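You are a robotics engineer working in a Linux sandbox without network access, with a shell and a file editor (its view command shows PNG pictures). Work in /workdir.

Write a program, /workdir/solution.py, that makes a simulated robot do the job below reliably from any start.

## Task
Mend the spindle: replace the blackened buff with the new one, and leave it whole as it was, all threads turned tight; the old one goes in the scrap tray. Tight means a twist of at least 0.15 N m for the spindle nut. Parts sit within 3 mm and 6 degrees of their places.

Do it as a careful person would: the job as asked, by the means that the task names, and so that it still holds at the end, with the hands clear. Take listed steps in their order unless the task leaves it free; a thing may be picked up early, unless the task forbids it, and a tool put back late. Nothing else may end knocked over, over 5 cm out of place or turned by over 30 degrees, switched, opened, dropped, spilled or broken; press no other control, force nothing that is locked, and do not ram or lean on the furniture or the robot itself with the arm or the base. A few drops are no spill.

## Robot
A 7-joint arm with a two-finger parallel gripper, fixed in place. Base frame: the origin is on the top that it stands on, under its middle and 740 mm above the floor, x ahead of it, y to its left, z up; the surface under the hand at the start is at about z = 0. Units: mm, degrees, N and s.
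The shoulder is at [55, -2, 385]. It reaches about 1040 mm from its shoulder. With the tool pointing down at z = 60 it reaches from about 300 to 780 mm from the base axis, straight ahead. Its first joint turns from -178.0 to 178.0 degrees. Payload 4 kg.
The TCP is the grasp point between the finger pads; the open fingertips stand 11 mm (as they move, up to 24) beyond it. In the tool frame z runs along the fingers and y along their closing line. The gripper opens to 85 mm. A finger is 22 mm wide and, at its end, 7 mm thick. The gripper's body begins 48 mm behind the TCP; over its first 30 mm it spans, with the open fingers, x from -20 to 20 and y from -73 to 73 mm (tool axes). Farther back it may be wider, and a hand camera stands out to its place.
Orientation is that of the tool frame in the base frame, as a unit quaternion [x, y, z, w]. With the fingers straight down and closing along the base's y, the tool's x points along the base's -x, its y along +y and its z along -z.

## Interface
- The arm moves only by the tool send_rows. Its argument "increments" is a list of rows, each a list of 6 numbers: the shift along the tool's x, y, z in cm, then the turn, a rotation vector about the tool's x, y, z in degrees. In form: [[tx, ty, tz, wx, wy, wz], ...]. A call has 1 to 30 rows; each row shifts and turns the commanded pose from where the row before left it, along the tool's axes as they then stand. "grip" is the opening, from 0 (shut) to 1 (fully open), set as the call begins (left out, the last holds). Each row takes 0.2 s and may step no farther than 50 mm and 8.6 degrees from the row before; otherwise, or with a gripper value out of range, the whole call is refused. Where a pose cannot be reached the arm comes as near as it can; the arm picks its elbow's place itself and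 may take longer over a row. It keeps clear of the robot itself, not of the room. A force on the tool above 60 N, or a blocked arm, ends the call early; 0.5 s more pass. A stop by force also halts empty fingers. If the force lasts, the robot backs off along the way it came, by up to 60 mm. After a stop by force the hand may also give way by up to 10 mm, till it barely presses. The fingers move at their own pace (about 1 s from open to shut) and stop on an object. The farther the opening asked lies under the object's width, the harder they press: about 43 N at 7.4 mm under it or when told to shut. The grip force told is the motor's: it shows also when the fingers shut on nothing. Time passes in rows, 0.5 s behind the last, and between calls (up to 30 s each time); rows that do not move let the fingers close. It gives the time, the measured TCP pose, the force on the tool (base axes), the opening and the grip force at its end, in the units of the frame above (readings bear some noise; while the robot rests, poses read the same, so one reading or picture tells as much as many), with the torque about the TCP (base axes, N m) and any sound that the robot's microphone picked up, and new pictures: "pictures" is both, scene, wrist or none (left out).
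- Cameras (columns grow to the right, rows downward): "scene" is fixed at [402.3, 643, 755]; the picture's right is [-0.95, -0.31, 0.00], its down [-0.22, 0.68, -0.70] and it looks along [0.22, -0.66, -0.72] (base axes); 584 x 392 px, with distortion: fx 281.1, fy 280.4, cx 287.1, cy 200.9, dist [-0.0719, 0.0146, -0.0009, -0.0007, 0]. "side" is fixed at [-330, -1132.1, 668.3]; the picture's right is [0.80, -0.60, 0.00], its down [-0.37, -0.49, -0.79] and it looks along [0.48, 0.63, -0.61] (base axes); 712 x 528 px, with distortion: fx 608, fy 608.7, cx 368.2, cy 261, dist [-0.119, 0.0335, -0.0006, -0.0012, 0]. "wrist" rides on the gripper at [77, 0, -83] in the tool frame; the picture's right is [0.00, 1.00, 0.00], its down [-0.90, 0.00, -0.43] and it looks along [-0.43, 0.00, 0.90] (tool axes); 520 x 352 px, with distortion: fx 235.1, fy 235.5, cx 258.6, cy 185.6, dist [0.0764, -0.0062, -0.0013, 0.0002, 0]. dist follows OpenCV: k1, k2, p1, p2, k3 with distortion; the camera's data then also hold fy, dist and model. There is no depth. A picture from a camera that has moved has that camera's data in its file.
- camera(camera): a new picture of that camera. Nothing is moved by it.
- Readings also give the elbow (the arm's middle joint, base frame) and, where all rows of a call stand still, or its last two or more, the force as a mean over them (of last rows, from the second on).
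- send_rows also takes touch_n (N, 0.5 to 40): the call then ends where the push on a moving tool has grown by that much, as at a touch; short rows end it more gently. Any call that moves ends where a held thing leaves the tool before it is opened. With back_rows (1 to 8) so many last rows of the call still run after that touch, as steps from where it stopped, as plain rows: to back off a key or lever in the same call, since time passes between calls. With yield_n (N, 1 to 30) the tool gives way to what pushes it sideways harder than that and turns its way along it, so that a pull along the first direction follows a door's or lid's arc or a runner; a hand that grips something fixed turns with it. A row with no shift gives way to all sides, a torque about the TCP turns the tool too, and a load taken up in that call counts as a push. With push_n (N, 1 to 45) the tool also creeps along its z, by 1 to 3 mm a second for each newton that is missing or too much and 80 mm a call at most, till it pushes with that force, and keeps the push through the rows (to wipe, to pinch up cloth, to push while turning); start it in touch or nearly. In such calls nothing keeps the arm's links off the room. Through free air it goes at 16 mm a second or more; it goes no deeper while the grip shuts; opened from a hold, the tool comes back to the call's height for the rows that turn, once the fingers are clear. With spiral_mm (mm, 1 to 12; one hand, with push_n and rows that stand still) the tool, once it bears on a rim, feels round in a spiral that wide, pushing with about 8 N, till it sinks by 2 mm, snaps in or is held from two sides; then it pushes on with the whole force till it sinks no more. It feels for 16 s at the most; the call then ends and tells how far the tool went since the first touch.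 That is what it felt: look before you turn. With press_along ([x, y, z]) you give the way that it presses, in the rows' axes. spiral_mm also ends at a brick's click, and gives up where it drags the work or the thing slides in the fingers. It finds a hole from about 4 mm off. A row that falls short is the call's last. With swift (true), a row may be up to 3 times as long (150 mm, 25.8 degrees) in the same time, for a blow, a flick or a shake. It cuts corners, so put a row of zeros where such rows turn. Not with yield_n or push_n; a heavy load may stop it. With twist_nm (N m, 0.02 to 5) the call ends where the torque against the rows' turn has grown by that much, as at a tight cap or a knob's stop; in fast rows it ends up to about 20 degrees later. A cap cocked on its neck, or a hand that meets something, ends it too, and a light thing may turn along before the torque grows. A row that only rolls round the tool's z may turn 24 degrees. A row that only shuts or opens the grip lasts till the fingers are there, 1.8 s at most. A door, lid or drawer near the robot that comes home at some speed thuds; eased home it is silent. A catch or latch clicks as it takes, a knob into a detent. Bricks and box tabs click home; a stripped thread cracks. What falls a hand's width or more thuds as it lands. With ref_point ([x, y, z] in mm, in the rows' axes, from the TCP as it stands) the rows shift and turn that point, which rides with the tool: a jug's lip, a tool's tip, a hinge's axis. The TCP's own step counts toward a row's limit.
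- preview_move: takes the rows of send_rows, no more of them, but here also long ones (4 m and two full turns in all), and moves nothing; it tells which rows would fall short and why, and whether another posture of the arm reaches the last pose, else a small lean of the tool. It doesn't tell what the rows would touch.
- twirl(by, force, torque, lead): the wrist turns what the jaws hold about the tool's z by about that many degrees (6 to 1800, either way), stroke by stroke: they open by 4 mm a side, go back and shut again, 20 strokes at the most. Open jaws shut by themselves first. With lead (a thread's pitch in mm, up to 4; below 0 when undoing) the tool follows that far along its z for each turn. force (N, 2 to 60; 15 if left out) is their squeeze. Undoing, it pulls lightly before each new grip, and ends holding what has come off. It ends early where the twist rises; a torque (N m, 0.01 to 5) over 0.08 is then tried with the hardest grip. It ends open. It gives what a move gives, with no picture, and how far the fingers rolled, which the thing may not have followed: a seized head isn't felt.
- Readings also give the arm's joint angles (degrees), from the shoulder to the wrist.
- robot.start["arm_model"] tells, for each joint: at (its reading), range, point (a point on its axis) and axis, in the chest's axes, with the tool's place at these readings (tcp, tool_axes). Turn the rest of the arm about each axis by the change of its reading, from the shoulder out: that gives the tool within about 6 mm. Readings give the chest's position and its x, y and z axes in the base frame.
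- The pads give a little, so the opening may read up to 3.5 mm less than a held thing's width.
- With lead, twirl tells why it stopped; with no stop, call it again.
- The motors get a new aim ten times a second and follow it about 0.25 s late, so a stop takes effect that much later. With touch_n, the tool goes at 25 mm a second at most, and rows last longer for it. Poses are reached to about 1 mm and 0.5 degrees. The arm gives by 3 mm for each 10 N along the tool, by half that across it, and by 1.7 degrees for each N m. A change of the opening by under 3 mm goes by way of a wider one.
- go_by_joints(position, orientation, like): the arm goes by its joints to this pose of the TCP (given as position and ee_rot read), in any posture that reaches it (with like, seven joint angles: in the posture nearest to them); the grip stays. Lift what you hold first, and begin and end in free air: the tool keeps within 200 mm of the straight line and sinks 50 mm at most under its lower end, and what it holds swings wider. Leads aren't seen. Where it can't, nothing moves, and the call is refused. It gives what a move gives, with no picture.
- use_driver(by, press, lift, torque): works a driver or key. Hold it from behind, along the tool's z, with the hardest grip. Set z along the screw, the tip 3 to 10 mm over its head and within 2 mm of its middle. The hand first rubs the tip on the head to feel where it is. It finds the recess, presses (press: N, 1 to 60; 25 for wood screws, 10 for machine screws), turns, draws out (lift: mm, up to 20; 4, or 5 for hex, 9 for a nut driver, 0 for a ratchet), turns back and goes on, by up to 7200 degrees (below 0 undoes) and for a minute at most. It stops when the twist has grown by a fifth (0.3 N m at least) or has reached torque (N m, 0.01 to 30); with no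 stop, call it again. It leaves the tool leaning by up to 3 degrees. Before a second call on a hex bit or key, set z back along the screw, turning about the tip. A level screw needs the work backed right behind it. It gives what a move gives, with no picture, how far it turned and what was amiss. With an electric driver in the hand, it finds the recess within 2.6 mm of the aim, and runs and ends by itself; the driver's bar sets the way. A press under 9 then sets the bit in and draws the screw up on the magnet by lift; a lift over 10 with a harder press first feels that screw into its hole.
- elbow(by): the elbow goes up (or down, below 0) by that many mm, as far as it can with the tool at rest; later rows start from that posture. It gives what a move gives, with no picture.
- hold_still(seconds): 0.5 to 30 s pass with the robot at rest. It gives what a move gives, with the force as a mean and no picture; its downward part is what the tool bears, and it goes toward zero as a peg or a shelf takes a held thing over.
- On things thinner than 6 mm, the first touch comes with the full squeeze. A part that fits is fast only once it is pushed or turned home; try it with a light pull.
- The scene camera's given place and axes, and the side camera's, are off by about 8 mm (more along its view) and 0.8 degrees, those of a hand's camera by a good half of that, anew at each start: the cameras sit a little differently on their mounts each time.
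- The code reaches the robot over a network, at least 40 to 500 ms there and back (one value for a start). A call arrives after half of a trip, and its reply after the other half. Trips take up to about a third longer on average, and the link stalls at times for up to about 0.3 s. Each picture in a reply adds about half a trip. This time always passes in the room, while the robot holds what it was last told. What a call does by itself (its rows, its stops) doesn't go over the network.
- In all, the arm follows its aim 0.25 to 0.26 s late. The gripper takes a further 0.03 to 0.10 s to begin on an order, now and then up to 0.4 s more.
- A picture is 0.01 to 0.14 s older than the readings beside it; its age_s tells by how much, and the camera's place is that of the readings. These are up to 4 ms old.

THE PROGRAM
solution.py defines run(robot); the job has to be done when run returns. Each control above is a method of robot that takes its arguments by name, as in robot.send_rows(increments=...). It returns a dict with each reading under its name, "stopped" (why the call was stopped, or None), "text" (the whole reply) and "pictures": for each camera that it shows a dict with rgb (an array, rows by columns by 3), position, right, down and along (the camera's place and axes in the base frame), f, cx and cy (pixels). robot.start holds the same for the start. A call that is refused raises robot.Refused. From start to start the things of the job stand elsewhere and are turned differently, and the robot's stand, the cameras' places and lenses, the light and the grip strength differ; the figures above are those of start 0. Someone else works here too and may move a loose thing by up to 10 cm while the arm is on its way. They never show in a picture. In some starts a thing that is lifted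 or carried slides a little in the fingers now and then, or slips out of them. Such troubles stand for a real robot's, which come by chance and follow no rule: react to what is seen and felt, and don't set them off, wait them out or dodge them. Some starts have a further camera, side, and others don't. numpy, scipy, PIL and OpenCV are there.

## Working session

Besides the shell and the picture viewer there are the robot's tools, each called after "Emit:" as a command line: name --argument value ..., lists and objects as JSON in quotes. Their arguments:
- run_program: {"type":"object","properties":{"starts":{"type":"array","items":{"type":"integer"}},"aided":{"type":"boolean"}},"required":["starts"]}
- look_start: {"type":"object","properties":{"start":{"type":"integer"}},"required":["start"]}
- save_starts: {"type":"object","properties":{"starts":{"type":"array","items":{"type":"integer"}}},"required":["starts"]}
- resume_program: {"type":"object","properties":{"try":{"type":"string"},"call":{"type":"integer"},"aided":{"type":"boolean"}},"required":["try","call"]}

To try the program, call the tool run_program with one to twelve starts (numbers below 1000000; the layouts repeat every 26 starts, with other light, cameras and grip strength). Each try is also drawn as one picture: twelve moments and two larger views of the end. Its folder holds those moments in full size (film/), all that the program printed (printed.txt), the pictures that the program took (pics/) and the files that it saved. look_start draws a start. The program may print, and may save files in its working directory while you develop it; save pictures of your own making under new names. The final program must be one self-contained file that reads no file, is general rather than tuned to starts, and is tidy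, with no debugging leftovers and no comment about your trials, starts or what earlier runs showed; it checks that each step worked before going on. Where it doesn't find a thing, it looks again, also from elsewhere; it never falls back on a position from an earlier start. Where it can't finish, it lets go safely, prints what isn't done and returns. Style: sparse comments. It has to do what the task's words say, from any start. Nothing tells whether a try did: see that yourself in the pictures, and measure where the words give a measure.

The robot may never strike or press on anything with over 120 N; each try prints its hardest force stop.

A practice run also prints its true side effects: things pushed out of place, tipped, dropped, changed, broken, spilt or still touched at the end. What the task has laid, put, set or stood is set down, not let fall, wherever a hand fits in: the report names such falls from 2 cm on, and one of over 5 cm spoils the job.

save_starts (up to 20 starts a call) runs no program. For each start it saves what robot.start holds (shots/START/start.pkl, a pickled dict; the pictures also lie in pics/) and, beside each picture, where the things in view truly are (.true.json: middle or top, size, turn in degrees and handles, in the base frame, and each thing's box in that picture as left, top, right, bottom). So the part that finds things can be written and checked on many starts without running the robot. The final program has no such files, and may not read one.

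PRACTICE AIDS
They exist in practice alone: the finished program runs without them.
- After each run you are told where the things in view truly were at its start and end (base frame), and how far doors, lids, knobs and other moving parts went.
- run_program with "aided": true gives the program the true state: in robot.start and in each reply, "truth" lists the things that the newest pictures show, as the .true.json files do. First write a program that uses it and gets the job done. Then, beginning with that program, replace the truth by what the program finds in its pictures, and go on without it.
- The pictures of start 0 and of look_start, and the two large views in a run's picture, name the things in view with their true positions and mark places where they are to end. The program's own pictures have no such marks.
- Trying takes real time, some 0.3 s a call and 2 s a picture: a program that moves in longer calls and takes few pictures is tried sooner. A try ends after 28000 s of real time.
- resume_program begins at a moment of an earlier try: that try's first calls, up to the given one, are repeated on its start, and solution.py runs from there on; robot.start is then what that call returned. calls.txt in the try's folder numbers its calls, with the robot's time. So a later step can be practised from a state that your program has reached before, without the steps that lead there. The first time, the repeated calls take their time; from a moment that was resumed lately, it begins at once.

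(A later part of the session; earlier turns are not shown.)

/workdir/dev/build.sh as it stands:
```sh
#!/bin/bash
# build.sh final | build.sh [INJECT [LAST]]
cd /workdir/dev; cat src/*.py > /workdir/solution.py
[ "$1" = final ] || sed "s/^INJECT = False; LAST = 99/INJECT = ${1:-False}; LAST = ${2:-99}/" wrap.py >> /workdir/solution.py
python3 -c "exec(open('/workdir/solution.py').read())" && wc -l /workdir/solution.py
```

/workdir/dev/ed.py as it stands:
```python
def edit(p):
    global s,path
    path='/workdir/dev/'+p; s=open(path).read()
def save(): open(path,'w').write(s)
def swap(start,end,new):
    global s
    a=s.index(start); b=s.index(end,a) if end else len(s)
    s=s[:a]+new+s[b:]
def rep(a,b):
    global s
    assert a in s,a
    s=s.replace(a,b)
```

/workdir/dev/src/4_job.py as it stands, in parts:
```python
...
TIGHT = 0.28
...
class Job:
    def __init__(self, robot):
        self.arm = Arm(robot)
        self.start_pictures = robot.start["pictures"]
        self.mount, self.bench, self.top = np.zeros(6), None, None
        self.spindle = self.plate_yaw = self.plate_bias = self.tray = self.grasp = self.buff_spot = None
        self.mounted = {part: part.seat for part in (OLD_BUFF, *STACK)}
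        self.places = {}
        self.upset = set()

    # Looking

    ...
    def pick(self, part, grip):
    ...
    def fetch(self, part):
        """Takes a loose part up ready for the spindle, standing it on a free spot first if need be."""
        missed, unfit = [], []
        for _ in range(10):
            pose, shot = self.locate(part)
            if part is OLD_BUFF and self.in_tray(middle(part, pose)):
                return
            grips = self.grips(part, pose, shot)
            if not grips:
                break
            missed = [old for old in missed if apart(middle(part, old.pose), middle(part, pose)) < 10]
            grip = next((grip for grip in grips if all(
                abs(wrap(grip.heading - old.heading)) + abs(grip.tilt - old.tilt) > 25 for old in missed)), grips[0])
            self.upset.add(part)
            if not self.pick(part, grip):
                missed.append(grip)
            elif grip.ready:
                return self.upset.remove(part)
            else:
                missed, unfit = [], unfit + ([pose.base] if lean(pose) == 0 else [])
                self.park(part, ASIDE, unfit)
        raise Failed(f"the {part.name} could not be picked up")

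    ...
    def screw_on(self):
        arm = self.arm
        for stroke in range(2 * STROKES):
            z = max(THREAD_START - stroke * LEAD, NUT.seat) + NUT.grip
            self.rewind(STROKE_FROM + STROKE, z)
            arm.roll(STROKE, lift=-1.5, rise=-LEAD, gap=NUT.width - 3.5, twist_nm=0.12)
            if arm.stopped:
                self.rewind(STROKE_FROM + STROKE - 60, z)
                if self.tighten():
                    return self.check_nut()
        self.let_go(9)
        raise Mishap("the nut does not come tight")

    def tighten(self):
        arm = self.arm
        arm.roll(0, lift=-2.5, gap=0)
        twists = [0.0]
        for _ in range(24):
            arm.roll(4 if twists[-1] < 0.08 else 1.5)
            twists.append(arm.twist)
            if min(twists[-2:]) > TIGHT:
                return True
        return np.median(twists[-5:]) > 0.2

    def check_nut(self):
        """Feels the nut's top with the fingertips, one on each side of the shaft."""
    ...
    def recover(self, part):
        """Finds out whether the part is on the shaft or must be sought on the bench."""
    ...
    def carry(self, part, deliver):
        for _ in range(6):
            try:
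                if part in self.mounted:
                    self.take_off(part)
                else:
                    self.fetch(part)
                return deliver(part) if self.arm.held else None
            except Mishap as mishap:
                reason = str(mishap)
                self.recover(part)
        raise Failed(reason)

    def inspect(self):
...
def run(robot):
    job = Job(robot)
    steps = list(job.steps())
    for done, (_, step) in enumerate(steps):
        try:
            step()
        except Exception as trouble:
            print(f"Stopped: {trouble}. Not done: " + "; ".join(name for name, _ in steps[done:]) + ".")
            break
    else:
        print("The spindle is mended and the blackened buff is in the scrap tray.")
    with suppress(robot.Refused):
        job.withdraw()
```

Emit:
resume_program --try "runs/030_start1010" --call 377 --aided true

```text
start 1010: the program ran to its end; ended at 878 s after 27 calls; force stops 0; side effects: none; picture: runs/032_start1010/film.png
truly, at the start (base frame, mm): spindle stand middle [81.0, -555.0, 77.0], turned -107.0 degrees; green abrasive wheel middle [81.0, -555.0, 46.0], turned -107.0 degrees; buff middle [208.0, -471.0, 8.0], turned 2.0 degrees; stitched cotton wheel middle [81.0, -555.0, 105.0], turned -107.0 degrees; clamp flange middle [81.0, -555.0, 120.0], turned -107.0 degrees; spindle nut middle [81.0, -555.0, 134.0], turned -107.0 degrees; tip cap middle [81.0, -555.0, 153.0], turned -107.0 degrees; blackened buff middle [81.0, -555.0, 74.0], turned -107.0 degrees; worn tray top [19.0, -754.0, 4.0], turned -73.0 degrees; spindle leaflet middle [406.0, -573.0, 133.0], turned -89.0 degrees; spares board middle [36.0, -277.0, 9.0], turned -78.0 degrees
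truly, at the end (base frame, mm): spindle stand middle [81.0, -555.0, 77.0], turned -107.0 degrees; green abrasive wheel middle [81.0, -555.0, 46.0], turned -107.0 degrees; buff middle [81.0, -556.0, 74.0], turned 6.0 degrees; stitched cotton wheel middle [81.0, -555.0, 105.0], turned -112.0 degrees; clamp flange middle [80.0, -555.0, 120.0], turned -102.0 degrees; spindle nut middle [81.0, -555.0, 134.0], turned 167.0 degrees; tip cap middle [124.0, -684.0, 10.0], turned -106.0 degrees; blackened buff middle [17.0, -755.0, 12.0], turned -150.0 degrees; worn tray top [19.0, -754.0, 4.0], turned -73.0 degrees; scrap tray middle [19.0, -754.0, 15.0], turned -73.0 degrees; spindle leaflet middle [406.0, -573.0, 133.0], turned -89.0 degrees; spares board middle [36.0, -277.0, 9.0], turned -78.0 degrees
[(-0.07, 162.0), (-0.14, 162.0), (-0.23, 162.0), (-0.24, 162.0), (-0.21, 163.0), (-0.27, 164.0), (-0.18, 164.0), (-0.23, 165.0), (-0.2, 166.0), (-0.25, 167.0)]
```

```bash
cd /workdir; cp /tmp/final_v6.py solution.py
```

```text
(no output)
```

```bash
cd /workdir; cmp solution.py /tmp/final_v6.py && echo "solution.py is the tested final"; python3 - <<'E'
exec(open('/workdir/dev/ed.py').read())
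edit('src/4_job.py')
rep('''            if not self.pick(part, grip):
                missed.append(grip)
''','''            if not self.pick(part, grip):
                print(f"Trying again: the fingers miss the {part.name}.")
                missed.append(grip)
''')
rep('''                reason = str(mishap)
                self.recover(part)
''','''                reason = str(mishap)
                print(f"Trying again: {reason}.")
                self.recover(part)
''')
rep('''            if min(twists[-2:]) > TIGHT:
                return True
        return np.median(twists[-5:]) > 0.2
''','''            if min(twists[-2:]) > TIGHT:
                return min(twists[-2:])
        return np.median(twists[-5:])
''')
rep('''    def tighten(self):
''','''    def tighten(self):
        """Turns the nut on with the hardest grip and returns the twist that it bears."""
''')
rep('''                if self.tighten():
                    return self.check_nut()
''','''                self.nut_twist = self.tighten()
                if self.nut_twist > 0.2:
                    return self.check_nut()
''')
rep('''        self.upset = set()
''','''        self.upset = set()
        self.nut_twist = 0.0
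''')
rep('''        print("The spindle is mended and the blackened buff is in the scrap tray.")
''','''        print(f"The spindle is mended, its nut tight at {job.nut_twist:.2f} N m; the old buff is in the scrap tray.")
''')
save()
E
dev/build.sh final; awk 'length>120' solution.py; diff /tmp/final_v6.py solution.py; cp solution.py /tmp/final_v7.py
```

```text
solution.py is the tested final
1381 /workdir/solution.py
765a766
>         self.nut_twist = 0.0
1072a1074
>                 print(f"Trying again: the fingers miss the {part.name}.")
1264c1266,1267
<                 if self.tighten():
---
>                 self.nut_twist = self.tighten()
>                 if self.nut_twist > 0.2:
1269a1273
>         """Turns the nut on with the hardest grip and returns the twist that it bears."""
1277,1278c1281,1282
<                 return True
<         return np.median(twists[-5:]) > 0.2
---
>                 return min(twists[-2:])
>         return np.median(twists[-5:])
1329a1334
>                 print(f"Trying again: {reason}.")
1374c1379
<         print("The spindle is mended and the blackened buff is in the scrap tray.")
---
>         print(f"The spindle is mended, its nut tight at {job.nut_twist:.2f} N m; the old buff is in the scrap tray.")
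```

Emit:
run_program --starts '[1013,1014,1015,1016,1017,1018,1019,1020,1021,1022,1023,1025]' --aided false

```text
start 1013: the program ran to its end; ended at 798 s after 317 calls; force stops 0; side effects: none; picture: runs/033_start1013/film.png
truly, at the start (base frame, mm): spindle stand middle [161.0, -547.0, 77.0], turned -83.0 degrees; green abrasive wheel middle [161.0, -547.0, 46.0], turned -83.0 degrees; buff middle [204.0, -425.0, 8.0], turned 42.0 degrees; stitched cotton wheel middle [161.0, -547.0, 105.0], turned -83.0 degrees; clamp flange middle [161.0, -547.0, 120.0], turned -83.0 degrees; spindle nut middle [161.0, -547.0, 134.0], turned -83.0 degrees; tip cap middle [161.0, -547.0, 153.0], turned -83.0 degrees; blackened buff middle [161.0, -547.0, 74.0], turned -83.0 degrees; worn tray top [96.0, -808.0, 4.0], turned -91.0 degrees; spindle leaflet middle [411.0, -561.0, 133.0], turned -79.0 degrees; spares board middle [40.0, -324.0, 9.0], turned -87.0 degrees
truly, at the end (base frame, mm): spindle stand middle [161.0, -547.0, 77.0], turned -83.0 degrees; green abrasive wheel middle [161.0, -547.0, 46.0], turned -83.0 degrees; buff middle [161.0, -547.0, 74.0], turned 47.0 degrees; stitched cotton wheel middle [161.0, -547.0, 105.0], turned -77.0 degrees; clamp flange middle [161.0, -547.0, 120.0], turned -83.0 degrees; spindle nut middle [161.0, -547.0, 134.0], turned -4.0 degrees; tip cap middle [161.0, -547.0, 153.0], turned -82.0 degrees; blackened buff middle [97.0, -806.0, 12.0], turned -137.0 degrees; worn tray top [96.0, -808.0, 4.0], turned -91.0 degrees; spindle leaflet middle [411.0, -561.0, 133.0], turned -79.0 degrees; spares board middle [40.0, -324.0, 9.0], turned -87.0 degrees; scrap tray middle [96.0, -808.0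, 15.0], turned -91.0 degrees
Trying again: the fingers miss the cotton wheel.
The spindle is mended, its nut tight at 0.30 N m; the old buff is in the scrap tray.

start 1014: the program ran to its end; ended at 765 s after 335 calls; force stops 0; side effects: none; picture: runs/033_start1014/film.png
truly, at the start (base frame, mm): spindle stand middle [130.0, -566.0, 77.0], turned -116.0 degrees; green abrasive wheel middle [130.0, -566.0, 46.0], turned -116.0 degrees; buff middle [104.0, -414.0, 15.0], turned 135.0 degrees; stitched cotton wheel middle [130.0, -566.0, 105.0], turned -116.0 degrees; clamp flange middle [130.0, -566.0, 120.0], turned -116.0 degrees; spindle nut middle [130.0, -566.0, 134.0], turned -116.0 degrees; tip cap middle [130.0, -566.0, 153.0], turned -116.0 degrees; blackened buff middle [130.0, -566.0, 74.0], turned -116.0 degrees; worn tray top [43.0, -777.0, 4.0], turned -102.0 degrees
truly, at the end (base frame, mm): spindle stand middle [130.0, -566.0, 77.0], turned -116.0 degrees; green abrasive wheel middle [130.0, -566.0, 46.0], turned -116.0 degrees; buff middle [131.0, -566.0, 74.0], turned 130.0 degrees; stitched cotton wheel middle [131.0, -566.0, 105.0], turned -113.0 degrees; clamp flange middle [131.0, -566.0, 120.0], turned -117.0 degrees; spindle nut middle [130.0, -566.0, 134.0], turned 16.0 degrees; tip cap middle [130.0, -566.0, 153.0], turned -118.0 degrees; blackened buff middle [44.0, -778.0, 12.0], turned -166.0 degrees; worn tray top [43.0, -777.0, 4.0], turned -102.0 degrees; spindle leaflet middle [367.0, -573.0, 133.0], turned -91.0 degrees; scrap tray middle [43.0, -777.0, 15.0], turned -102.0 degrees; spares board middle [79.0, -294.0, 9.0], turned -72.0 degrees
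Trying again: the fingers miss the cotton wheel.
The spindle is mended, its nut tight at 0.31 N m; the old buff is in the scrap tray.

start 1015: the program ran to its end; ended at 815 s after 323 calls; force stops 0; side effects: none; picture: runs/033_start1015/film.png
truly, at the start (base frame, mm): spindle stand middle [394.0, 492.0, 77.0], turned 85.0 degrees; green abrasive wheel middle [394.0, 492.0, 46.0], turned 85.0 degrees; buff middle [305.0, 360.0, 17.0], turned 89.0 degrees; stitched cotton wheel middle [394.0, 492.0, 105.0], turned 85.0 degrees; clamp flange middle [394.0, 492.0, 120.0], turned 85.0 degrees; spindle nut middle [394.0, 492.0, 134.0], turned 85.0 degrees; tip cap middle [394.0, 492.0, 153.0], turned 85.0 degrees; blackened buff middle [394.0, 492.0, 74.0], turned 85.0 degrees; worn tray top [515.0, 644.0, 4.0], turned 28.0 degrees
truly, at the end (base frame, mm): spindle stand middle [394.0, 492.0, 77.0], turned 85.0 degrees; green abrasive wheel middle [394.0, 492.0, 46.0], turned 85.0 degrees; buff middle [394.0, 492.0, 74.0], turned 92.0 degrees; stitched cotton wheel middle [394.0, 492.0, 105.0], turned 85.0 degrees; clamp flange middle [393.0, 492.0, 120.0], turned 85.0 degrees; spindle nut middle [394.0, 492.0, 134.0], turned 152.0 degrees; tip cap middle [394.0, 492.0, 153.0], turned -171.0 degrees; blackened buff middle [514.0, 645.0, 12.0], turned 46.0 degrees; worn tray top [515.0, 644.0, 4.0], turned 28.0 degrees; spindle leaflet middle [143.0, 599.0, 133.0], turned 43.0 degrees; scrap tray middle [515.0, 644.0, 15.0], turned 28.0 degrees; spares board middle [224.0, 270.0, 9.0], turned 21.0 degrees
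Trying again: the fingers miss the cap.
The spindle is mended, its nut tight at 0.38 N m; the old buff is in the scrap tray.

start 1016: the program ran to its end; ended at 1012 s after 373 calls; force stops 0; side effects: none; picture: runs/033_start1016/film.png
truly, at the start (base frame, mm): spindle stand middle [394.0, 508.0, 77.0], turned 75.0 degrees; green abrasive wheel middle [394.0, 508.0, 46.0], turned 75.0 degrees; buff middle [297.0, 382.0, 8.0], turned 49.0 degrees; stitched cotton wheel middle [394.0, 508.0, 105.0], turned 75.0 degrees; clamp flange middle [394.0, 508.0, 120.0], turned 75.0 degrees; spindle nut middle [394.0, 508.0, 134.0], turned 75.0 degrees; tip cap middle [394.0, 508.0, 153.0], turned 75.0 degrees; blackened buff middle [394.0, 508.0, 74.0], turned 75.0 degrees; worn tray top [619.0, 551.0, 4.0], turned 78.0 degrees; spindle leaflet middle [199.0, 652.0, 133.0], turned 42.0 degrees; spares board middle [195.0, 251.0, 9.0], turned 20.0 degrees
truly, at the end (base frame, mm): spindle stand middle [394.0, 508.0, 77.0], turned 75.0 degrees; green abrasive wheel middle [394.0, 509.0, 46.0], turned 74.0 degrees; buff middle [394.0, 509.0, 74.0], turned -16.0 degrees; stitched cotton wheel middle [394.0, 509.0, 105.0], turned 81.0 degrees; clamp flange middle [393.0, 508.0, 120.0], turned -89.0 degrees; spindle nut middle [394.0, 508.0, 134.0], turned -155.0 degrees; tip cap middle [394.0, 508.0, 153.0], turned 75.0 degrees; blackened buff middle [619.0, 552.0, 12.0], turned 22.0 degrees; worn tray top [619.0, 551.0, 4.0], turned 78.0 degrees; spindle leaflet middle [199.0, 652.0, 133.0], turned 42.0 degrees; scrap tray middle [619.0, 551.0, 15.0], turned 78.0 degrees; spares board middle [194.0, 251.0, 9.0], turned 20.0 degrees
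Trying again: the flange slips out of the fingers.
The spindle is mended, its nut tight at 0.38 N m; the old buff is in the scrap tray.

start 1017: the program ran to its end; ended at 810 s after 366 calls; force stops 0; side effects: none; picture: runs/033_start1017/film.png
truly, at the start (base frame, mm): spindle stand middle [74.0, -569.0, 77.0], turned -59.0 degrees; green abrasive wheel middle [74.0, -569.0, 46.0], turned -59.0 degrees; buff middle [197.0, -434.0, 8.0], turned -41.0 degrees; stitched cotton wheel middle [74.0, -569.0, 105.0], turned -59.0 degrees; clamp flange middle [74.0, -569.0, 120.0], turned -59.0 degrees; spindle nut middle [74.0, -569.0, 134.0], turned -59.0 degrees; tip cap middle [74.0, -569.0, 153.0], turned -59.0 degrees; blackened buff middle [74.0, -569.0, 74.0], turned -59.0 degrees; worn tray top [23.0, -768.0, 4.0], turned -73.0 degrees
truly, at the end (base frame, mm): spindle stand middle [74.0, -569.0, 77.0], turned -59.0 degrees; green abrasive wheel middle [74.0, -569.0, 46.0], turned -59.0 degrees; buff middle [74.0, -569.0, 74.0], turned -63.0 degrees; stitched cotton wheel middle [74.0, -568.0, 105.0], turned -17.0 degrees; clamp flange middle [74.0, -569.0, 120.0], turned -60.0 degrees; spindle nut middle [74.0, -569.0, 134.0], turned 68.0 degrees; tip cap middle [74.0, -569.0, 153.0], turned -54.0 degrees; blackened buff middle [20.0, -768.0, 12.0], turned -105.0 degrees; worn tray top [23.0, -768.0, 4.0], turned -73.0 degrees; scrap tray middle [23.0, -768.0, 15.0], turned -73.0 degrees; spindle leaflet middle [407.0, -546.0, 133.0], turned -73.0 degrees; spares board middle [33.0, -286.0, 9.0], turned -97.0 degrees
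Trying again: the spacer slips out of the fingers.
Trying again: the fingers miss the cotton wheel.
Trying again: the nut slips out of the fingers.
The spindle is mended, its nut tight at 0.29 N m; the old buff is in the scrap tray.

start 1018: the program ran to its end; ended at 46 s after 13 calls; force stops 0; side effects: none; picture: runs/033_start1018/film.png
truly, at the start (base frame, mm): spindle stand middle [105.0, -666.0, 77.0], turned -88.0 degrees; green abrasive wheel middle [105.0, -666.0, 46.0], turned -88.0 degrees; buff middle [214.0, -423.0, 8.0], turned 91.0 degrees; stitched cotton wheel middle [105.0, -666.0, 105.0], turned -88.0 degrees; clamp flange middle [105.0, -666.0, 120.0], turned -88.0 degrees; spindle nut middle [105.0, -666.0, 134.0], turned -88.0 degrees; tip cap middle [105.0, -666.0, 153.0], turned -88.0 degrees; blackened buff middle [105.0, -666.0, 74.0], turned -88.0 degrees; worn tray top [93.0, -830.0, 4.0], turned -94.0 degrees; spindle leaflet middle [391.0, -586.0, 133.0], turned -92.0 degrees; spares board middle [41.0, -335.0, 9.0], turned -87.0 degrees; polishing cloth middle [286.0, -4.0, 17.0], its own corners [[221.0, 56.0, 12.0], [199.0, -17.0, 10.0], [349.0, -23.0, 1.0], [337.0, 93.0, 1.0]], 25% lying open
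truly, at the end (base frame, mm): spindle stand middle [105.0, -666.0, 77.0], turned -88.0 degrees; green abrasive wheel middle [105.0, -666.0, 46.0], turned -88.0 degrees; buff middle [214.0, -423.0, 8.0], turned 91.0 degrees; stitched cotton wheel middle [105.0, -666.0, 105.0], turned -88.0 degrees; clamp flange middle [105.0, -666.0, 120.0], turned -88.0 degrees; spindle nut middle [105.0, -666.0, 134.0], turned -88.0 degrees; tip cap middle [105.0, -666.0, 153.0], turned -88.0 degrees; blackened buff middle [105.0, -666.0, 74.0], turned -88.0 degrees; worn tray top [93.0, -830.0, 4.0], turned -94.0 degrees; spindle leaflet middle [391.0, -586.0, 133.0], turned -92.0 degrees; spares board middle [41.0, -335.0, 9.0], turned -87.0 degrees
Stopped: the spindle was not found. Not done: find the spindle, the new buff and the tray; take the cap off; take the nut off; take the flange off; take the cotton wheel off; take the spacer off; put the blackened buff in the tray; put the new buff on; put the spacer on; put the cotton wheel on; put the flange on; put the nut on; put the cap on; see that the spindle stands whole.

start 1019: the program ran to its end; ended at 783 s after 303 calls; force stops 0; side effects: none; picture: runs/033_start1019/film.png
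truly, at the start (base frame, mm): spindle stand middle [74.0, -584.0, 77.0], turned -113.0 degrees; green abrasive wheel middle [74.0, -584.0, 46.0], turned -113.0 degrees; buff middle [144.0, -398.0, 17.0], turned 37.0 degrees; stitched cotton wheel middle [74.0, -584.0, 105.0], turned -113.0 degrees; clamp flange middle [74.0, -584.0, 120.0], turned -113.0 degrees; spindle nut middle [74.0, -584.0, 134.0], turned -113.0 degrees; tip cap middle [74.0, -584.0, 153.0], turned -113.0 degrees; blackened buff middle [74.0, -584.0, 74.0], turned -113.0 degrees; worn tray top [61.0, -788.0, 4.0], turned -101.0 degrees
truly, at the end (base frame, mm): spindle stand middle [74.0, -584.0, 77.0], turned -113.0 degrees; green abrasive wheel middle [74.0, -584.0, 46.0], turned -114.0 degrees; buff middle [74.0, -585.0, 74.0], turned 22.0 degrees; stitched cotton wheel middle [74.0, -584.0, 105.0], turned -113.0 degrees; clamp flange middle [73.0, -584.0, 120.0], turned -113.0 degrees; spindle nut middle [74.0, -584.0, 134.0], turned -15.0 degrees; tip cap middle [74.0, -584.0, 153.0], turned -126.0 degrees; blackened buff middle [61.0, -787.0, 12.0], turned -156.0 degrees; worn tray top [61.0, -788.0, 4.0], turned -101.0 degrees; scrap tray middle [61.0, -788.0, 15.0], turned -101.0 degrees; spares board middle [102.0, -344.0, 9.0], turned -95.0 degrees; spindle leaflet middle [406.0, -533.0, 133.0], turned -77.0 degrees
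The spindle is mended, its nut tight at 0.41 N m; the old buff is in the scrap tray.

start 1020: the program ran to its end; ended at 896 s after 366 calls; force stops 0; side effects: none; picture: runs/033_start1020/film.png
truly, at the start (base frame, mm): spindle stand middle [82.0, -562.0, 77.0], turned -107.0 degrees; green abrasive wheel middle [82.0, -562.0, 46.0], turned -107.0 degrees; buff middle [115.0, -292.0, 17.0], turned 162.0 degrees; stitched cotton wheel middle [82.0, -562.0, 105.0], turned -107.0 degrees; clamp flange middle [82.0, -562.0, 120.0], turned -107.0 degrees; spindle nut middle [82.0, -562.0, 134.0], turned -107.0 degrees; tip cap middle [82.0, -562.0, 153.0], turned -107.0 degrees; blackened buff middle [82.0, -562.0, 74.0], turned -107.0 degrees; worn tray top [81.0, -801.0, 4.0], turned -107.0 degrees; spindle leaflet middle [384.0, -508.0, 133.0], turned -90.0 degrees; spares board middle [86.0, -276.0, 9.0], turned -90.0 degrees
truly, at the end (base frame, mm): spindle stand middle [82.0, -562.0, 77.0], turned -107.0 degrees; green abrasive wheel middle [82.0, -562.0, 46.0], turned -107.0 degrees; buff middle [82.0, -562.0, 74.0], turned 149.0 degrees; stitched cotton wheel middle [82.0, -562.0, 105.0], turned -115.0 degrees; clamp flange middle [83.0, -562.0, 120.0], turned -102.0 degrees; spindle nut middle [82.0, -562.0, 134.0], turned 158.0 degrees; tip cap middle [82.0, -562.0, 153.0], turned -107.0 degrees; blackened buff middle [82.0, -802.0, 12.0], turned -150.0 degrees; worn tray top [81.0, -801.0, 4.0], turned -107.0 degrees; spindle leaflet middle [384.0, -508.0, 133.0], turned -90.0 degrees; scrap tray middle [81.0, -801.0, 15.0], turned -107.0 degrees; spares board middle [86.0, -276.0, 9.0], turned -90.0 degrees
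Trying again: the fingers miss the nut.
Trying again: the nut slips out of the fingers.
The spindle is mended, its nut tight at 0.36 N m; the old buff is in the scrap tray.

start 1021: the program ran to its end; ended at 730 s after 330 calls; force stops 0; side effects: none; picture: runs/033_start1021/film.png
truly, at the start (base frame, mm): spindle stand middle [410.0, 491.0, 77.0], turned 17.0 degrees; green abrasive wheel middle [410.0, 491.0, 46.0], turned 17.0 degrees; buff middle [245.0, 270.0, 17.0], turned 22.0 degrees; stitched cotton wheel middle [410.0, 491.0, 105.0], turned 17.0 degrees; clamp flange middle [410.0, 491.0, 120.0], turned 17.0 degrees; spindle nut middle [410.0, 491.0, 134.0], turned 17.0 degrees; tip cap middle [410.0, 491.0, 153.0], turned 17.0 degrees; blackened buff middle [410.0, 491.0, 74.0], turned 17.0 degrees; worn tray top [587.0, 596.0, 4.0], turned 31.0 degrees; spindle leaflet middle [179.0, 678.0, 133.0], turned 58.0 degrees; spares board middle [267.0, 212.0, 9.0], turned 45.0 degrees
truly, at the end (base frame, mm): spindle stand middle [410.0, 490.0, 77.0], turned 17.0 degrees; green abrasive wheel middle [410.0, 490.0, 46.0], turned 17.0 degrees; buff middle [409.0, 490.0, 74.0], turned 14.0 degrees; stitched cotton wheel middle [410.0, 491.0, 105.0], turned 18.0 degrees; clamp flange middle [410.0, 490.0, 120.0], turned 23.0 degrees; spindle nut middle [410.0, 490.0, 134.0], turned 140.0 degrees; tip cap middle [410.0, 490.0, 153.0], turned 16.0 degrees; blackened buff middle [585.0, 596.0, 12.0], turned -28.0 degrees; worn tray top [587.0, 596.0, 4.0], turned 31.0 degrees; scrap tray middle [587.0, 596.0, 15.0], turned 31.0 degrees; spindle leaflet middle [179.0, 678.0, 133.0], turned 58.0 degrees; spares board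 middle [267.0, 212.0, 9.0], turned 45.0 degrees
The spindle is mended, its nut tight at 0.46 N m; the old buff is in the scrap tray.

start 1022: the program ran to its end; ended at 669 s after 286 calls; force stops 0; side effects: none; picture: runs/033_start1022/film.png
truly, at the start (base frame, mm): spindle stand middle [66.0, -581.0, 77.0], turned -103.0 degrees; green abrasive wheel middle [66.0, -581.0, 46.0], turned -103.0 degrees; buff middle [213.0, -591.0, 8.0], turned 92.0 degrees; wheel spacer middle [66.0, -581.0, 89.0], turned -103.0 degrees; stitched cotton wheel middle [66.0, -581.0, 105.0], turned -103.0 degrees; clamp flange middle [66.0, -581.0, 120.0], turned -103.0 degrees; spindle nut middle [66.0, -581.0, 134.0], turned -103.0 degrees; tip cap middle [66.0, -581.0, 153.0], turned -103.0 degrees; blackened buff middle [66.0, -581.0, 74.0], turned -103.0 degrees; worn tray top [120.0, -762.0, 4.0], turned -73.0 degrees
truly, at the end (base frame, mm): spindle stand middle [66.0, -581.0, 77.0], turned -104.0 degrees; green abrasive wheel middle [66.0, -581.0, 46.0], turned -104.0 degrees; buff middle [66.0, -581.0, 74.0], turned 45.0 degrees; wheel spacer middle [67.0, -581.0, 89.0], turned -101.0 degrees; stitched cotton wheel middle [66.0, -580.0, 105.0], turned -108.0 degrees; clamp flange middle [66.0, -581.0, 120.0], turned -102.0 degrees; spindle nut middle [66.0, -581.0, 134.0], turned 9.0 degrees; tip cap middle [66.0, -581.0, 153.0], turned -103.0 degrees; blackened buff middle [118.0, -762.0, 12.0], turned -141.0 degrees; worn tray top [120.0, -762.0, 4.0], turned -73.0 degrees; scrap tray middle [120.0, -762.0, 15.0], turned -73.0 degrees; spindle leaflet middle [386.0, -567.0, 133.0], turned -82.0 degrees; spares board middle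 [100.0, -288.0, 9.0], turned -80.0 degrees
The spindle is mended, its nut tight at 0.30 N m; the old buff is in the scrap tray.

start 1023: the program ran to its end; ended at 808 s after 321 calls; force stops 0; side effects: none; picture: runs/033_start1023/film.png
truly, at the start (base frame, mm): spindle stand middle [138.0, -609.0, 77.0], turned -140.0 degrees; green abrasive wheel middle [138.0, -609.0, 46.0], turned -140.0 degrees; buff middle [172.0, -427.0, 17.0], turned -71.0 degrees; stitched cotton wheel middle [138.0, -609.0, 105.0], turned -140.0 degrees; clamp flange middle [138.0, -609.0, 120.0], turned -140.0 degrees; spindle nut middle [138.0, -609.0, 134.0], turned -140.0 degrees; tip cap middle [138.0, -609.0, 153.0], turned -140.0 degrees; blackened buff middle [138.0, -609.0, 74.0], turned -140.0 degrees; worn tray top [72.0, -826.0, 4.0], turned -95.0 degrees; spindle leaflet middle [353.0, -555.0, 133.0], turned -92.0 degrees; spares board middle [65.0, -364.0, 9.0], turned -90.0 degrees
truly, at the end (base frame, mm): spindle stand middle [138.0, -609.0, 77.0], turned -140.0 degrees; green abrasive wheel middle [138.0, -609.0, 46.0], turned -140.0 degrees; buff middle [137.0, -609.0, 74.0], turned -127.0 degrees; stitched cotton wheel middle [138.0, -609.0, 105.0], turned -139.0 degrees; clamp flange middle [137.0, -609.0, 120.0], turned -143.0 degrees; spindle nut middle [138.0, -609.0, 134.0], turned -18.0 degrees; tip cap middle [138.0, -609.0, 153.0], turned -139.0 degrees; blackened buff middle [72.0, -824.0, 12.0], turned 173.0 degrees; worn tray top [72.0, -826.0, 4.0], turned -95.0 degrees; spindle leaflet middle [353.0, -555.0, 133.0], turned -92.0 degrees; scrap tray middle [72.0, -826.0, 15.0], turned -95.0 degrees; spares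 board middle [65.0, -364.0, 9.0], turned -90.0 degrees
Trying again: the fingers miss the flange.
The spindle is mended, its nut tight at 0.39 N m; the old buff is in the scrap tray.

start 1025: the program ran to its end; ended at 821 s after 360 calls; force stops 0; side effects: none; picture: runs/033_start1025/film.png
truly, at the start (base frame, mm): spindle stand middle [55.0, -597.0, 77.0], turned -63.0 degrees; green abrasive wheel middle [55.0, -597.0, 46.0], turned -63.0 degrees; buff middle [207.0, -311.0, 13.0], turned -23.0 degrees; stitched cotton wheel middle [55.0, -597.0, 105.0], turned -63.0 degrees; clamp flange middle [55.0, -597.0, 120.0], turned -63.0 degrees; spindle nut middle [55.0, -597.0, 134.0], turned -63.0 degrees; tip cap middle [55.0, -597.0, 153.0], turned -63.0 degrees; blackened buff middle [55.0, -597.0, 74.0], turned -63.0 degrees; worn tray top [19.0, -775.0, 4.0], turned -98.0 degrees; spares board middle [81.0, -257.0, 9.0], turned -98.0 degrees
truly, at the end (base frame, mm): spindle stand middle [55.0, -597.0, 77.0], turned -63.0 degrees; green abrasive wheel middle [55.0, -597.0, 46.0], turned -63.0 degrees; buff middle [55.0, -597.0, 74.0], turned -7.0 degrees; stitched cotton wheel middle [55.0, -597.0, 105.0], turned -61.0 degrees; clamp flange middle [55.0, -598.0, 120.0], turned -93.0 degrees; spindle nut middle [55.0, -597.0, 134.0], turned 72.0 degrees; tip cap middle [55.0, -597.0, 153.0], turned -62.0 degrees; blackened buff middle [21.0, -774.0, 12.0], turned -108.0 degrees; worn tray top [19.0, -775.0, 4.0], turned -98.0 degrees; scrap tray middle [19.0, -775.0, 15.0], turned -98.0 degrees; spindle leaflet middle [420.0, -566.0, 133.0], turned -104.0 degrees
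Trying again: the flange slips out of the fingers.
The spindle is mended, its nut tight at 0.39 N m; the old buff is in the scrap tray.
```

```bash
cd /workdir; ls runs/033_start1018 runs/033_start1018/pics; cat runs/033_start1018/printed.txt; cat runs/033_start1018/calls.txt; cat dev/src/1_vision.py
```

```text
runs/033_start1018:
calls.txt
film
film.png
pics
printed.txt
solution.py

runs/033_start1018/pics:
000_scene.json
000_scene.png
000_side.json
000_side.png
000_wrist.json
000_wrist.png
001_wrist.json
001_wrist.png
002_wrist.json
002_wrist.png
004_wrist.json
004_wrist.png
005_wrist.json
005_wrist.png
007_wrist.json
007_wrist.png
009_wrist.json
009_wrist.png
010_wrist.json
010_wrist.png
012_wrist.json
012_wrist.png
014_wrist.json
014_wrist.png
016_wrist.json
016_wrist.png
017_wrist.json
017_wrist.png
Stopped: the spindle was not found. Not done: find the spindle, the new buff and the tray; take the cap off; take the nut off; take the flange off; take the cotton wheel off; take the spacer off; put the blackened buff in the tray; put the new buff on; put the spacer on; put the cotton wheel on; put the flange on; put the nut on; put the cap on; see that the spindle stands whole.
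1 4.2 s send_rows
2 6.3 s send_rows
3 8.6 s send_rows
4 12.0 s send_rows
5 17.5 s send_rows
6 20.3 s send_rows
7 23.8 s send_rows
8 29.2 s send_rows
9 34.3 s send_rows
10 37.7 s send_rows
11 43.2 s send_rows
12 44.4 s send_rows
13 45.5 s send_rows
"""Replaces the blackened buff on the polishing spindle. Units: mm, degrees, N, N m."""
from collections import namedtuple
from contextlib import suppress
from itertools import cycle, product

import cv2
import numpy as np
from scipy import ndimage
from scipy.optimize import least_squares, minimize
from scipy.spatial.transform import Rotation

UP = np.array([0.0, 0.0, 1.0])

# Colours as log(R/G), log(B/G), taken against the bench's own.
BENCH, WHITE, STEEL, BLUE, WOOD, YELLOW, RED, GREEN, DARK, PLATE, UNSEEN = range(11)
TINTS = {(0, 0): BENCH, (0.15, 0.02): WHITE, (0.125, 0.1): STEEL, (0.06, 0.16): BLUE, (0.31, -0.19): WOOD,
         (0.33, -0.52): YELLOW, (0.14, -0.38): YELLOW, (0.08, -0.19): YELLOW, (0.7, 0): RED, (-0.35, -0.1): GREEN}

# width: where it is gripped; seat: its underside on the spindle; grip: TCP over its underside;
# face: inner radius, outer radius and height of the ring that shows its colour;
# rims, the edges seen from above, and profile, its outline: (radius, height).
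Part = namedtuple("Part", "name width radius height seat grip colours face rims profile")
CAP = Part("cap", 18, 9, 20, 143, 26.5, (RED,), (0, 8, 12), ((8.8, 16),), ((9, 0), (9, 16), (5, 20)))
NUT = Part("nut", 27, 13.5, 15, 127, 25.7, (YELLOW,), (5.5, 12.5, 15),
           ((13.5, 15.4), (4.2, 15.4)), ((7.5, 0), (7.5, 4), (13.5, 4), (13.5, 15)))
FLANGE = Part("flange", 24, 20, 12, 114, 29.5, (BLUE, DARK), (7, 18, 6),
              ((20.3, 2.5), (11.7, 12.3), (5.8, 12.3)), ((20, 0), (20, 3), (12, 6), (12, 12)))
COTTON = Part("cotton wheel", 53, 27, 18, 96, 23.8, (YELLOW,), (7, 24, 18),
              ((27.1, 16.8), (5.3, 18)), ((27, 0), (27, 18)))
SPACER = Part("spacer", 24, 12, 14, 82, 26.4, (WHITE, STEEL, DARK), (6.5, 11, 14),
              ((12, 14), (5.5, 14)), ((12, 0), (12, 14)))
OLD_BUFF = Part("blackened buff", 52, 27, 16, 66, 23.0, (DARK,), (7, 24, 14),
                ((27.2, 13), (5.4, 14.3)), ((27, 0), (27, 15)))
BUFF = OLD_BUFF._replace(name="new buff", colours=(WHITE,))
ONE_WAY = (CAP, NUT, FLANGE)
CAP_MIDDLE = CAP.seat + 11
PLATE_HALF, PLATE_TOP = 60.0, 12.0
TRAY_HALF, TRAY_TOP = 65.0, 30.0
GROUNDS = {BENCH: 0.0, RED: 4.0, WOOD: 9.0, PLATE: 16.0}


def flat(p, z=0.0):
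    return np.array([p[0], p[1], z], float)


def bearing(p):
    return np.degrees(np.arctan2(p[1], p[0]))


def towards(heading):
    a = np.radians(heading)
    return np.stack([np.cos(a), np.sin(a), np.zeros_like(a)], -1)


def ring(centre, radius, z, n=36):
    return flat(centre, z) + radius * towards(np.arange(n) * 360.0 / n)


def disc(radius):
    n = int(radius)
    return np.hypot(*np.mgrid[-n:n + 1, -n:n + 1]) <= radius


def apart(p, q):
    return np.linalg.norm((p - q)[..., :2], axis=-1)


def square(centre, half, yaw, z):
    return flat(centre, z) + half * np.sqrt(2) * towards(yaw + 45 + np.arange(4) * 90.0)


def outside_square(points, centre, half, yaw):
    return np.abs((points - centre) @ towards(yaw + np.array([0.0, 90.0])).T).max(-1) - half


def grid(centre, half, step, z):
    t = np.arange(-half, half + step / 2, step)
    return np.stack(np.broadcast_arrays(centre[0] + t[:, None], centre[1] + t[None], z), -1)


class Shot:
    """A picture, its colour classes and its camera; mount corrects the camera's given pose."""

    def __init__(self, picture, mount=np.zeros(6), bench=None):
        self.picture = picture
        self.set_mount(mount)
        rgb = picture["rgb"].astype(np.float32)
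        self.tone = cv2.GaussianBlur(rgb, (0, 0), 0.6) / 100
        self.redness = self.tone @ np.float32([1, -1.2, 0])
        log = np.log(cv2.GaussianBlur(rgb, (0, 0), 0.9) + 4)
        light, tint = log[..., 1], log[..., [0, 2]] - log[..., [1]]
        lit = light > 3.6
        if bench is None:
            bench = np.median(tint[lit & (tint[..., 0] <= np.percentile(tint[lit][:, 0], 12))], 0)
        for _ in range(3):
            alike = lit & (np.abs(tint - bench).max(-1) < 0.05)
            if alike.sum() > 3000:
                bench = np.median(tint[alike], 0)
        self.bench = bench
        self.blueness = self.tone @ np.float32([0, -2 * np.exp(bench[1]), 2])
        self.tint = (tint - bench).astype(np.float32)
        self.light = light - (np.median(light[alike]) if alike.any() else 4.5)
        nearest = np.linalg.norm(self.tint[:, :, None] - np.float32(list(TINTS)), axis=-1).argmin(-1)
        self.colour = np.uint8(list(TINTS.values()))[nearest]
        self.colour[(self.light < -0.85) & np.isin(self.colour, (STEEL, BLUE, WOOD))] = DARK
        self.colour[(self.light < -0.3) & (self.colour == WHITE)] = DARK
        self.colour[(self.tone.min(-1) > 2.3) & (self.colour == STEEL)] = WHITE

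    def set_mount(self, mount):
        given = np.column_stack([self.picture[k] for k in ("right", "down", "along")])
        self.origin = self.picture["position"] + given @ mount[:3]
        self.axes = given @ Rotation.from_rotvec(mount[3:], degrees=True).as_matrix()

    def project(self, points):
        c = self.picture
        local = (np.asarray(points, float) - self.origin) @ self.axes
        depth = np.maximum(local[..., 2], 1e-3)
        x, y = np.clip(local[..., 0] / depth, -1.5, 1.5), np.clip(local[..., 1] / depth, -1.5, 1.5)
        k1, k2, p1, p2, k3 = c.get("dist", np.zeros(5))
        r2 = x * x + y * y
        gain = 1 + r2 * (k1 + r2 * (k2 + r2 * k3))
        u = c["f"] * (x * gain + 2 * p1 * x * y + p2 * (r2 + 2 * x * x)) + c["cx"]
        v = c.get("fy", c["f"]) * (y * gain + p1 * (r2 + 2 * y * y) + 2 * p2 * x * y) + c["cy"]
        return np.stack([u, v], -1)

    def on_plane(self, pixels, z):
        c = self.picture
        lens = np.array([[c["f"], 0, c["cx"]], [0, c.get("fy", c["f"]), c["cy"]], [0, 0, 1]])
        distortion = np.array(c.get("dist", np.zeros(5)))
        xy = cv2.undistortPoints(np.reshape(pixels, (-1, 1, 2)).astype(float), lens, distortion)
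        rays = np.column_stack([xy[:, 0], np.ones(len(xy))]) @ self.axes.T
        return self.origin + rays * ((z - self.origin[2]) / np.minimum(rays[:, 2], -1e-3))[:, None]

    def edgy(self):
        return np.hypot(*np.gradient(self.light)) > 0.07

    def pixels(self, points):
        u, v = np.rint(self.project(points)).astype(int).T
        return v.clip(0, self.colour.shape[0] - 1), u.clip(0, self.colour.shape[1] - 1)

    def covered(self, points):
        """The pixels within the convex outline of these points."""
        outline = cv2.convexHull(np.rint(16 * self.project(points)).astype(np.int32))
        return cv2.fillConvexPoly(np.zeros_like(self.colour), outline, 1, shift=4) > 0

    def hide(self, points):
        self.colour[self.covered(points)] = UNSEEN

    def colour_at(self, points):
        u, v = np.moveaxis(np.rint(self.project(points)).astype(int), -1, 0)
        rows, columns = self.colour.shape
        inside = (u >= 0) & (u < columns) & (v >= 0) & (v < rows)
        return np.where(inside, self.colour[v.clip(0, rows - 1), u.clip(0, columns - 1)], UNSEEN)

    def share(self, points, *colours):
        return np.isin(self.colour_at(points), colours).mean()

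    def edges(self, image, points, tangents, reach):
        """Seeks the edge across each model point: its normal, its place along that, and its strength."""
        pixels = self.project(points)
        normals = (self.project(points + tangents) - pixels)[:, ::-1] * [1, -1]
        normals /= np.linalg.norm(normals, axis=1, keepdims=True) + 1e-9
        steps = np.arange(-reach - 1, reach + 1.1, 0.5)
        u, v = np.moveaxis((pixels[:, None] + steps[:, None] * normals[:, None]).astype(np.float32), -1, 0)
        profile = np.atleast_3d(cv2.remap(image, u, v, cv2.INTER_CUBIC, borderMode=cv2.BORDER_REPLICATE))
        slope = np.linalg.norm(profile[:, 2:] - profile[:, :-2], axis=-1)
        k = (slope[:, 1:-1] * np.exp(-0.5 * (steps[2:-2] / reach) ** 2)).argmax(1) + 1
        before, peak, after = (slope[np.arange(len(k)), k + i] for i in (-1, 0, 1))
        shift = np.clip(0.5 * (after - before) / np.maximum(2 * peak - before - after, 1e-6), -1, 1)
        return normals, (normals * pixels).sum(1) + steps[k + 1] + 0.5 * shift, peak


def fit_edges(model, x, spread, reaches):
    """Fits x so that the outlines of model(x), each (shot, image, points, tangents, used), lie on edges.

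    Returns x and the share of the outlines that found an edge."""
    start = x = np.array(x, float)
    for reach in reaches:
        found = []
        for shot, image, points, tangents, used in model(x):
            normals, places, strength = shot.edges(image, points, tangents, reach)
            found.append((normals, places, np.minimum(strength / 0.05, 1) * used, used))

        def misses(y):
            return np.concatenate([(shot.project(points) * normals).sum(1) - places
                                   for (shot, _, points, _, _), (normals, places, _, _) in zip(model(y), found)])

        weights = np.concatenate([f[2] for f in found])
        x = least_squares(lambda y: np.r_[misses(y) * weights, 0.3 * (y - start) / spread], x,
                          loss="cauchy", f_scale=0.15 * reach + 0.1, max_nfev=12).x
    return x, ((np.abs(misses(x)) < 0.8) & (weights > 0.5)).sum() / max(sum(f[3].sum() for f in found), 1)


def spot_spindle(shot):
    """The likeliest red cap over a yellow wheel over a blue plate, with a score."""
    count, _, stats, middles = cv2.connectedComponentsWithStats((shot.colour == RED).astype(np.uint8))
    best = (0.0, None)
    for i in range(1, count):
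        p = shot.on_plane(middles[i], CAP_MIDDLE)[0]
        size = np.sqrt(stats[i, cv2.CC_STAT_AREA]) * np.linalg.norm(p - shot.origin) / shot.picture["f"]
        if 10 < size < 32 and 250 < np.hypot(*p[:2]) < 850:
            wheel = shot.share(ring(p, 23, COTTON.seat + 15), YELLOW, WOOD)
            plate = shot.share(ring(p, 50, PLATE_TOP), BLUE)
            best = max(best, (wheel * plate, flat(p)), key=lambda b: b[0])
    return best


def plate_outline(centre, yaw):
    normals = np.repeat(towards(yaw + np.arange(4) * 90.0), 14, 0)
    tangents = np.cross(UP, normals)
    return flat(centre) + PLATE_HALF * normals + tangents * np.tile(np.linspace(-54, 54, 14), 4)[:, None], normals


def plate_match(shot, centre, yaw, margin=7):
    points, normals = plate_outline(centre, yaw)
    points = points + PLATE_TOP * UP
    return shot.share(points - margin * normals, BLUE) - shot.share(points + margin * normals, BLUE)


def plate_edges(shot, centre, yaw):
    points, normals = plate_outline(centre, yaw)
    near = ((shot.picture["position"] - points) * normals).sum(1) > 0
    points = points + np.where(near, 0, PLATE_TOP)[:, None] * UP
    clear = (shot.colour_at(points - 7 * normals) == BLUE) & (shot.colour_at(points + 7 * normals) == BENCH)
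    return shot, shot.blueness, points, np.cross(UP, normals), clear


def fit_plate(shot, centre, yaw, reach):
    """The stand's middle and yaw within reach of centre, or None if too little of its plate shows."""
    for step, half, turns in ((8, reach, (-24, -12, 0, 12, 24)), (3, 6, (-6, -3, 0, 3, 6)))[reach < 8:]:
        centre, yaw = max(((p, yaw + turn) for p in grid(centre, half, step, 0.0).reshape(-1, 3) for turn in turns),
                          key=lambda g: sum(plate_match(shot, *g, margin) for margin in (step, 2 * step)))
    x, quality = fit_edges(lambda x: [plate_edges(shot, x, x[2])], [*centre[:2], yaw], np.array([10, 10, 5]), (5, 3, 2))
    sides = plate_edges(shot, x, x[2])[4].reshape(2, 2, -1).sum((0, 2))
    return (flat(x), x[2]) if quality > 0.7 and sides.min() >= 5 and sides.sum() >= 16 else None


def calibrate(shots, places):
    """The spindle's axis, its plate's yaw and the hand camera's mount, or None if the pictures disagree.

    They are fitted first to the places where the cap shows, then to the outlines of the cap and the plate."""
    caps = np.array([shot.project(flat(p, CAP_MIDDLE)) for shot, p in zip(shots, places)])
    spread = np.array([20, 20, 10, 0.3, 4, 4, 4, 0.4, 0.4, 0.4])

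    def misses(x):
        for shot in shots:
            shot.set_mount(x[2:])
        return np.r_[np.ravel([shot.project(flat(x, CAP_MIDDLE)) for shot in shots] - caps), x[2:] / spread[4:]]

    def model(x):
        outlines = []
        for shot in shots:
            shot.set_mount(x[4:])
            normals = towards(np.arange(0, 360, 10.0))
            near = normals @ (shot.picture["position"] - flat(rough)) > 0
            points = flat(x, CAP.seat) + x[3] * normals + np.where(near, 0, CAP.rims[0][1])[:, None] * UP
            outlines += [plate_edges(shot, x, x[2]),
                         (shot, shot.redness, points, np.cross(UP, normals), np.ones(len(points), bool))]
        return outlines

    rough = least_squares(misses, [*np.mean(places, 0)[:2], 0, 0, 0, 0, 0, 0], loss="soft_l1", f_scale=2).x
    yaw = max(np.arange(0, 90, 2.0), key=lambda yaw: sum(plate_match(shot, rough, yaw) for shot in shots))
    x, quality = fit_edges(model, [*rough[:2], yaw, CAP.radius, *rough[2:]], spread, (10, 6, 4, 2.5, 2))
    model(x)
    return (flat(x), x[2], x[4:]) if quality > 0.7 and apart(flat(x), flat(rough)) < 3 else None
```

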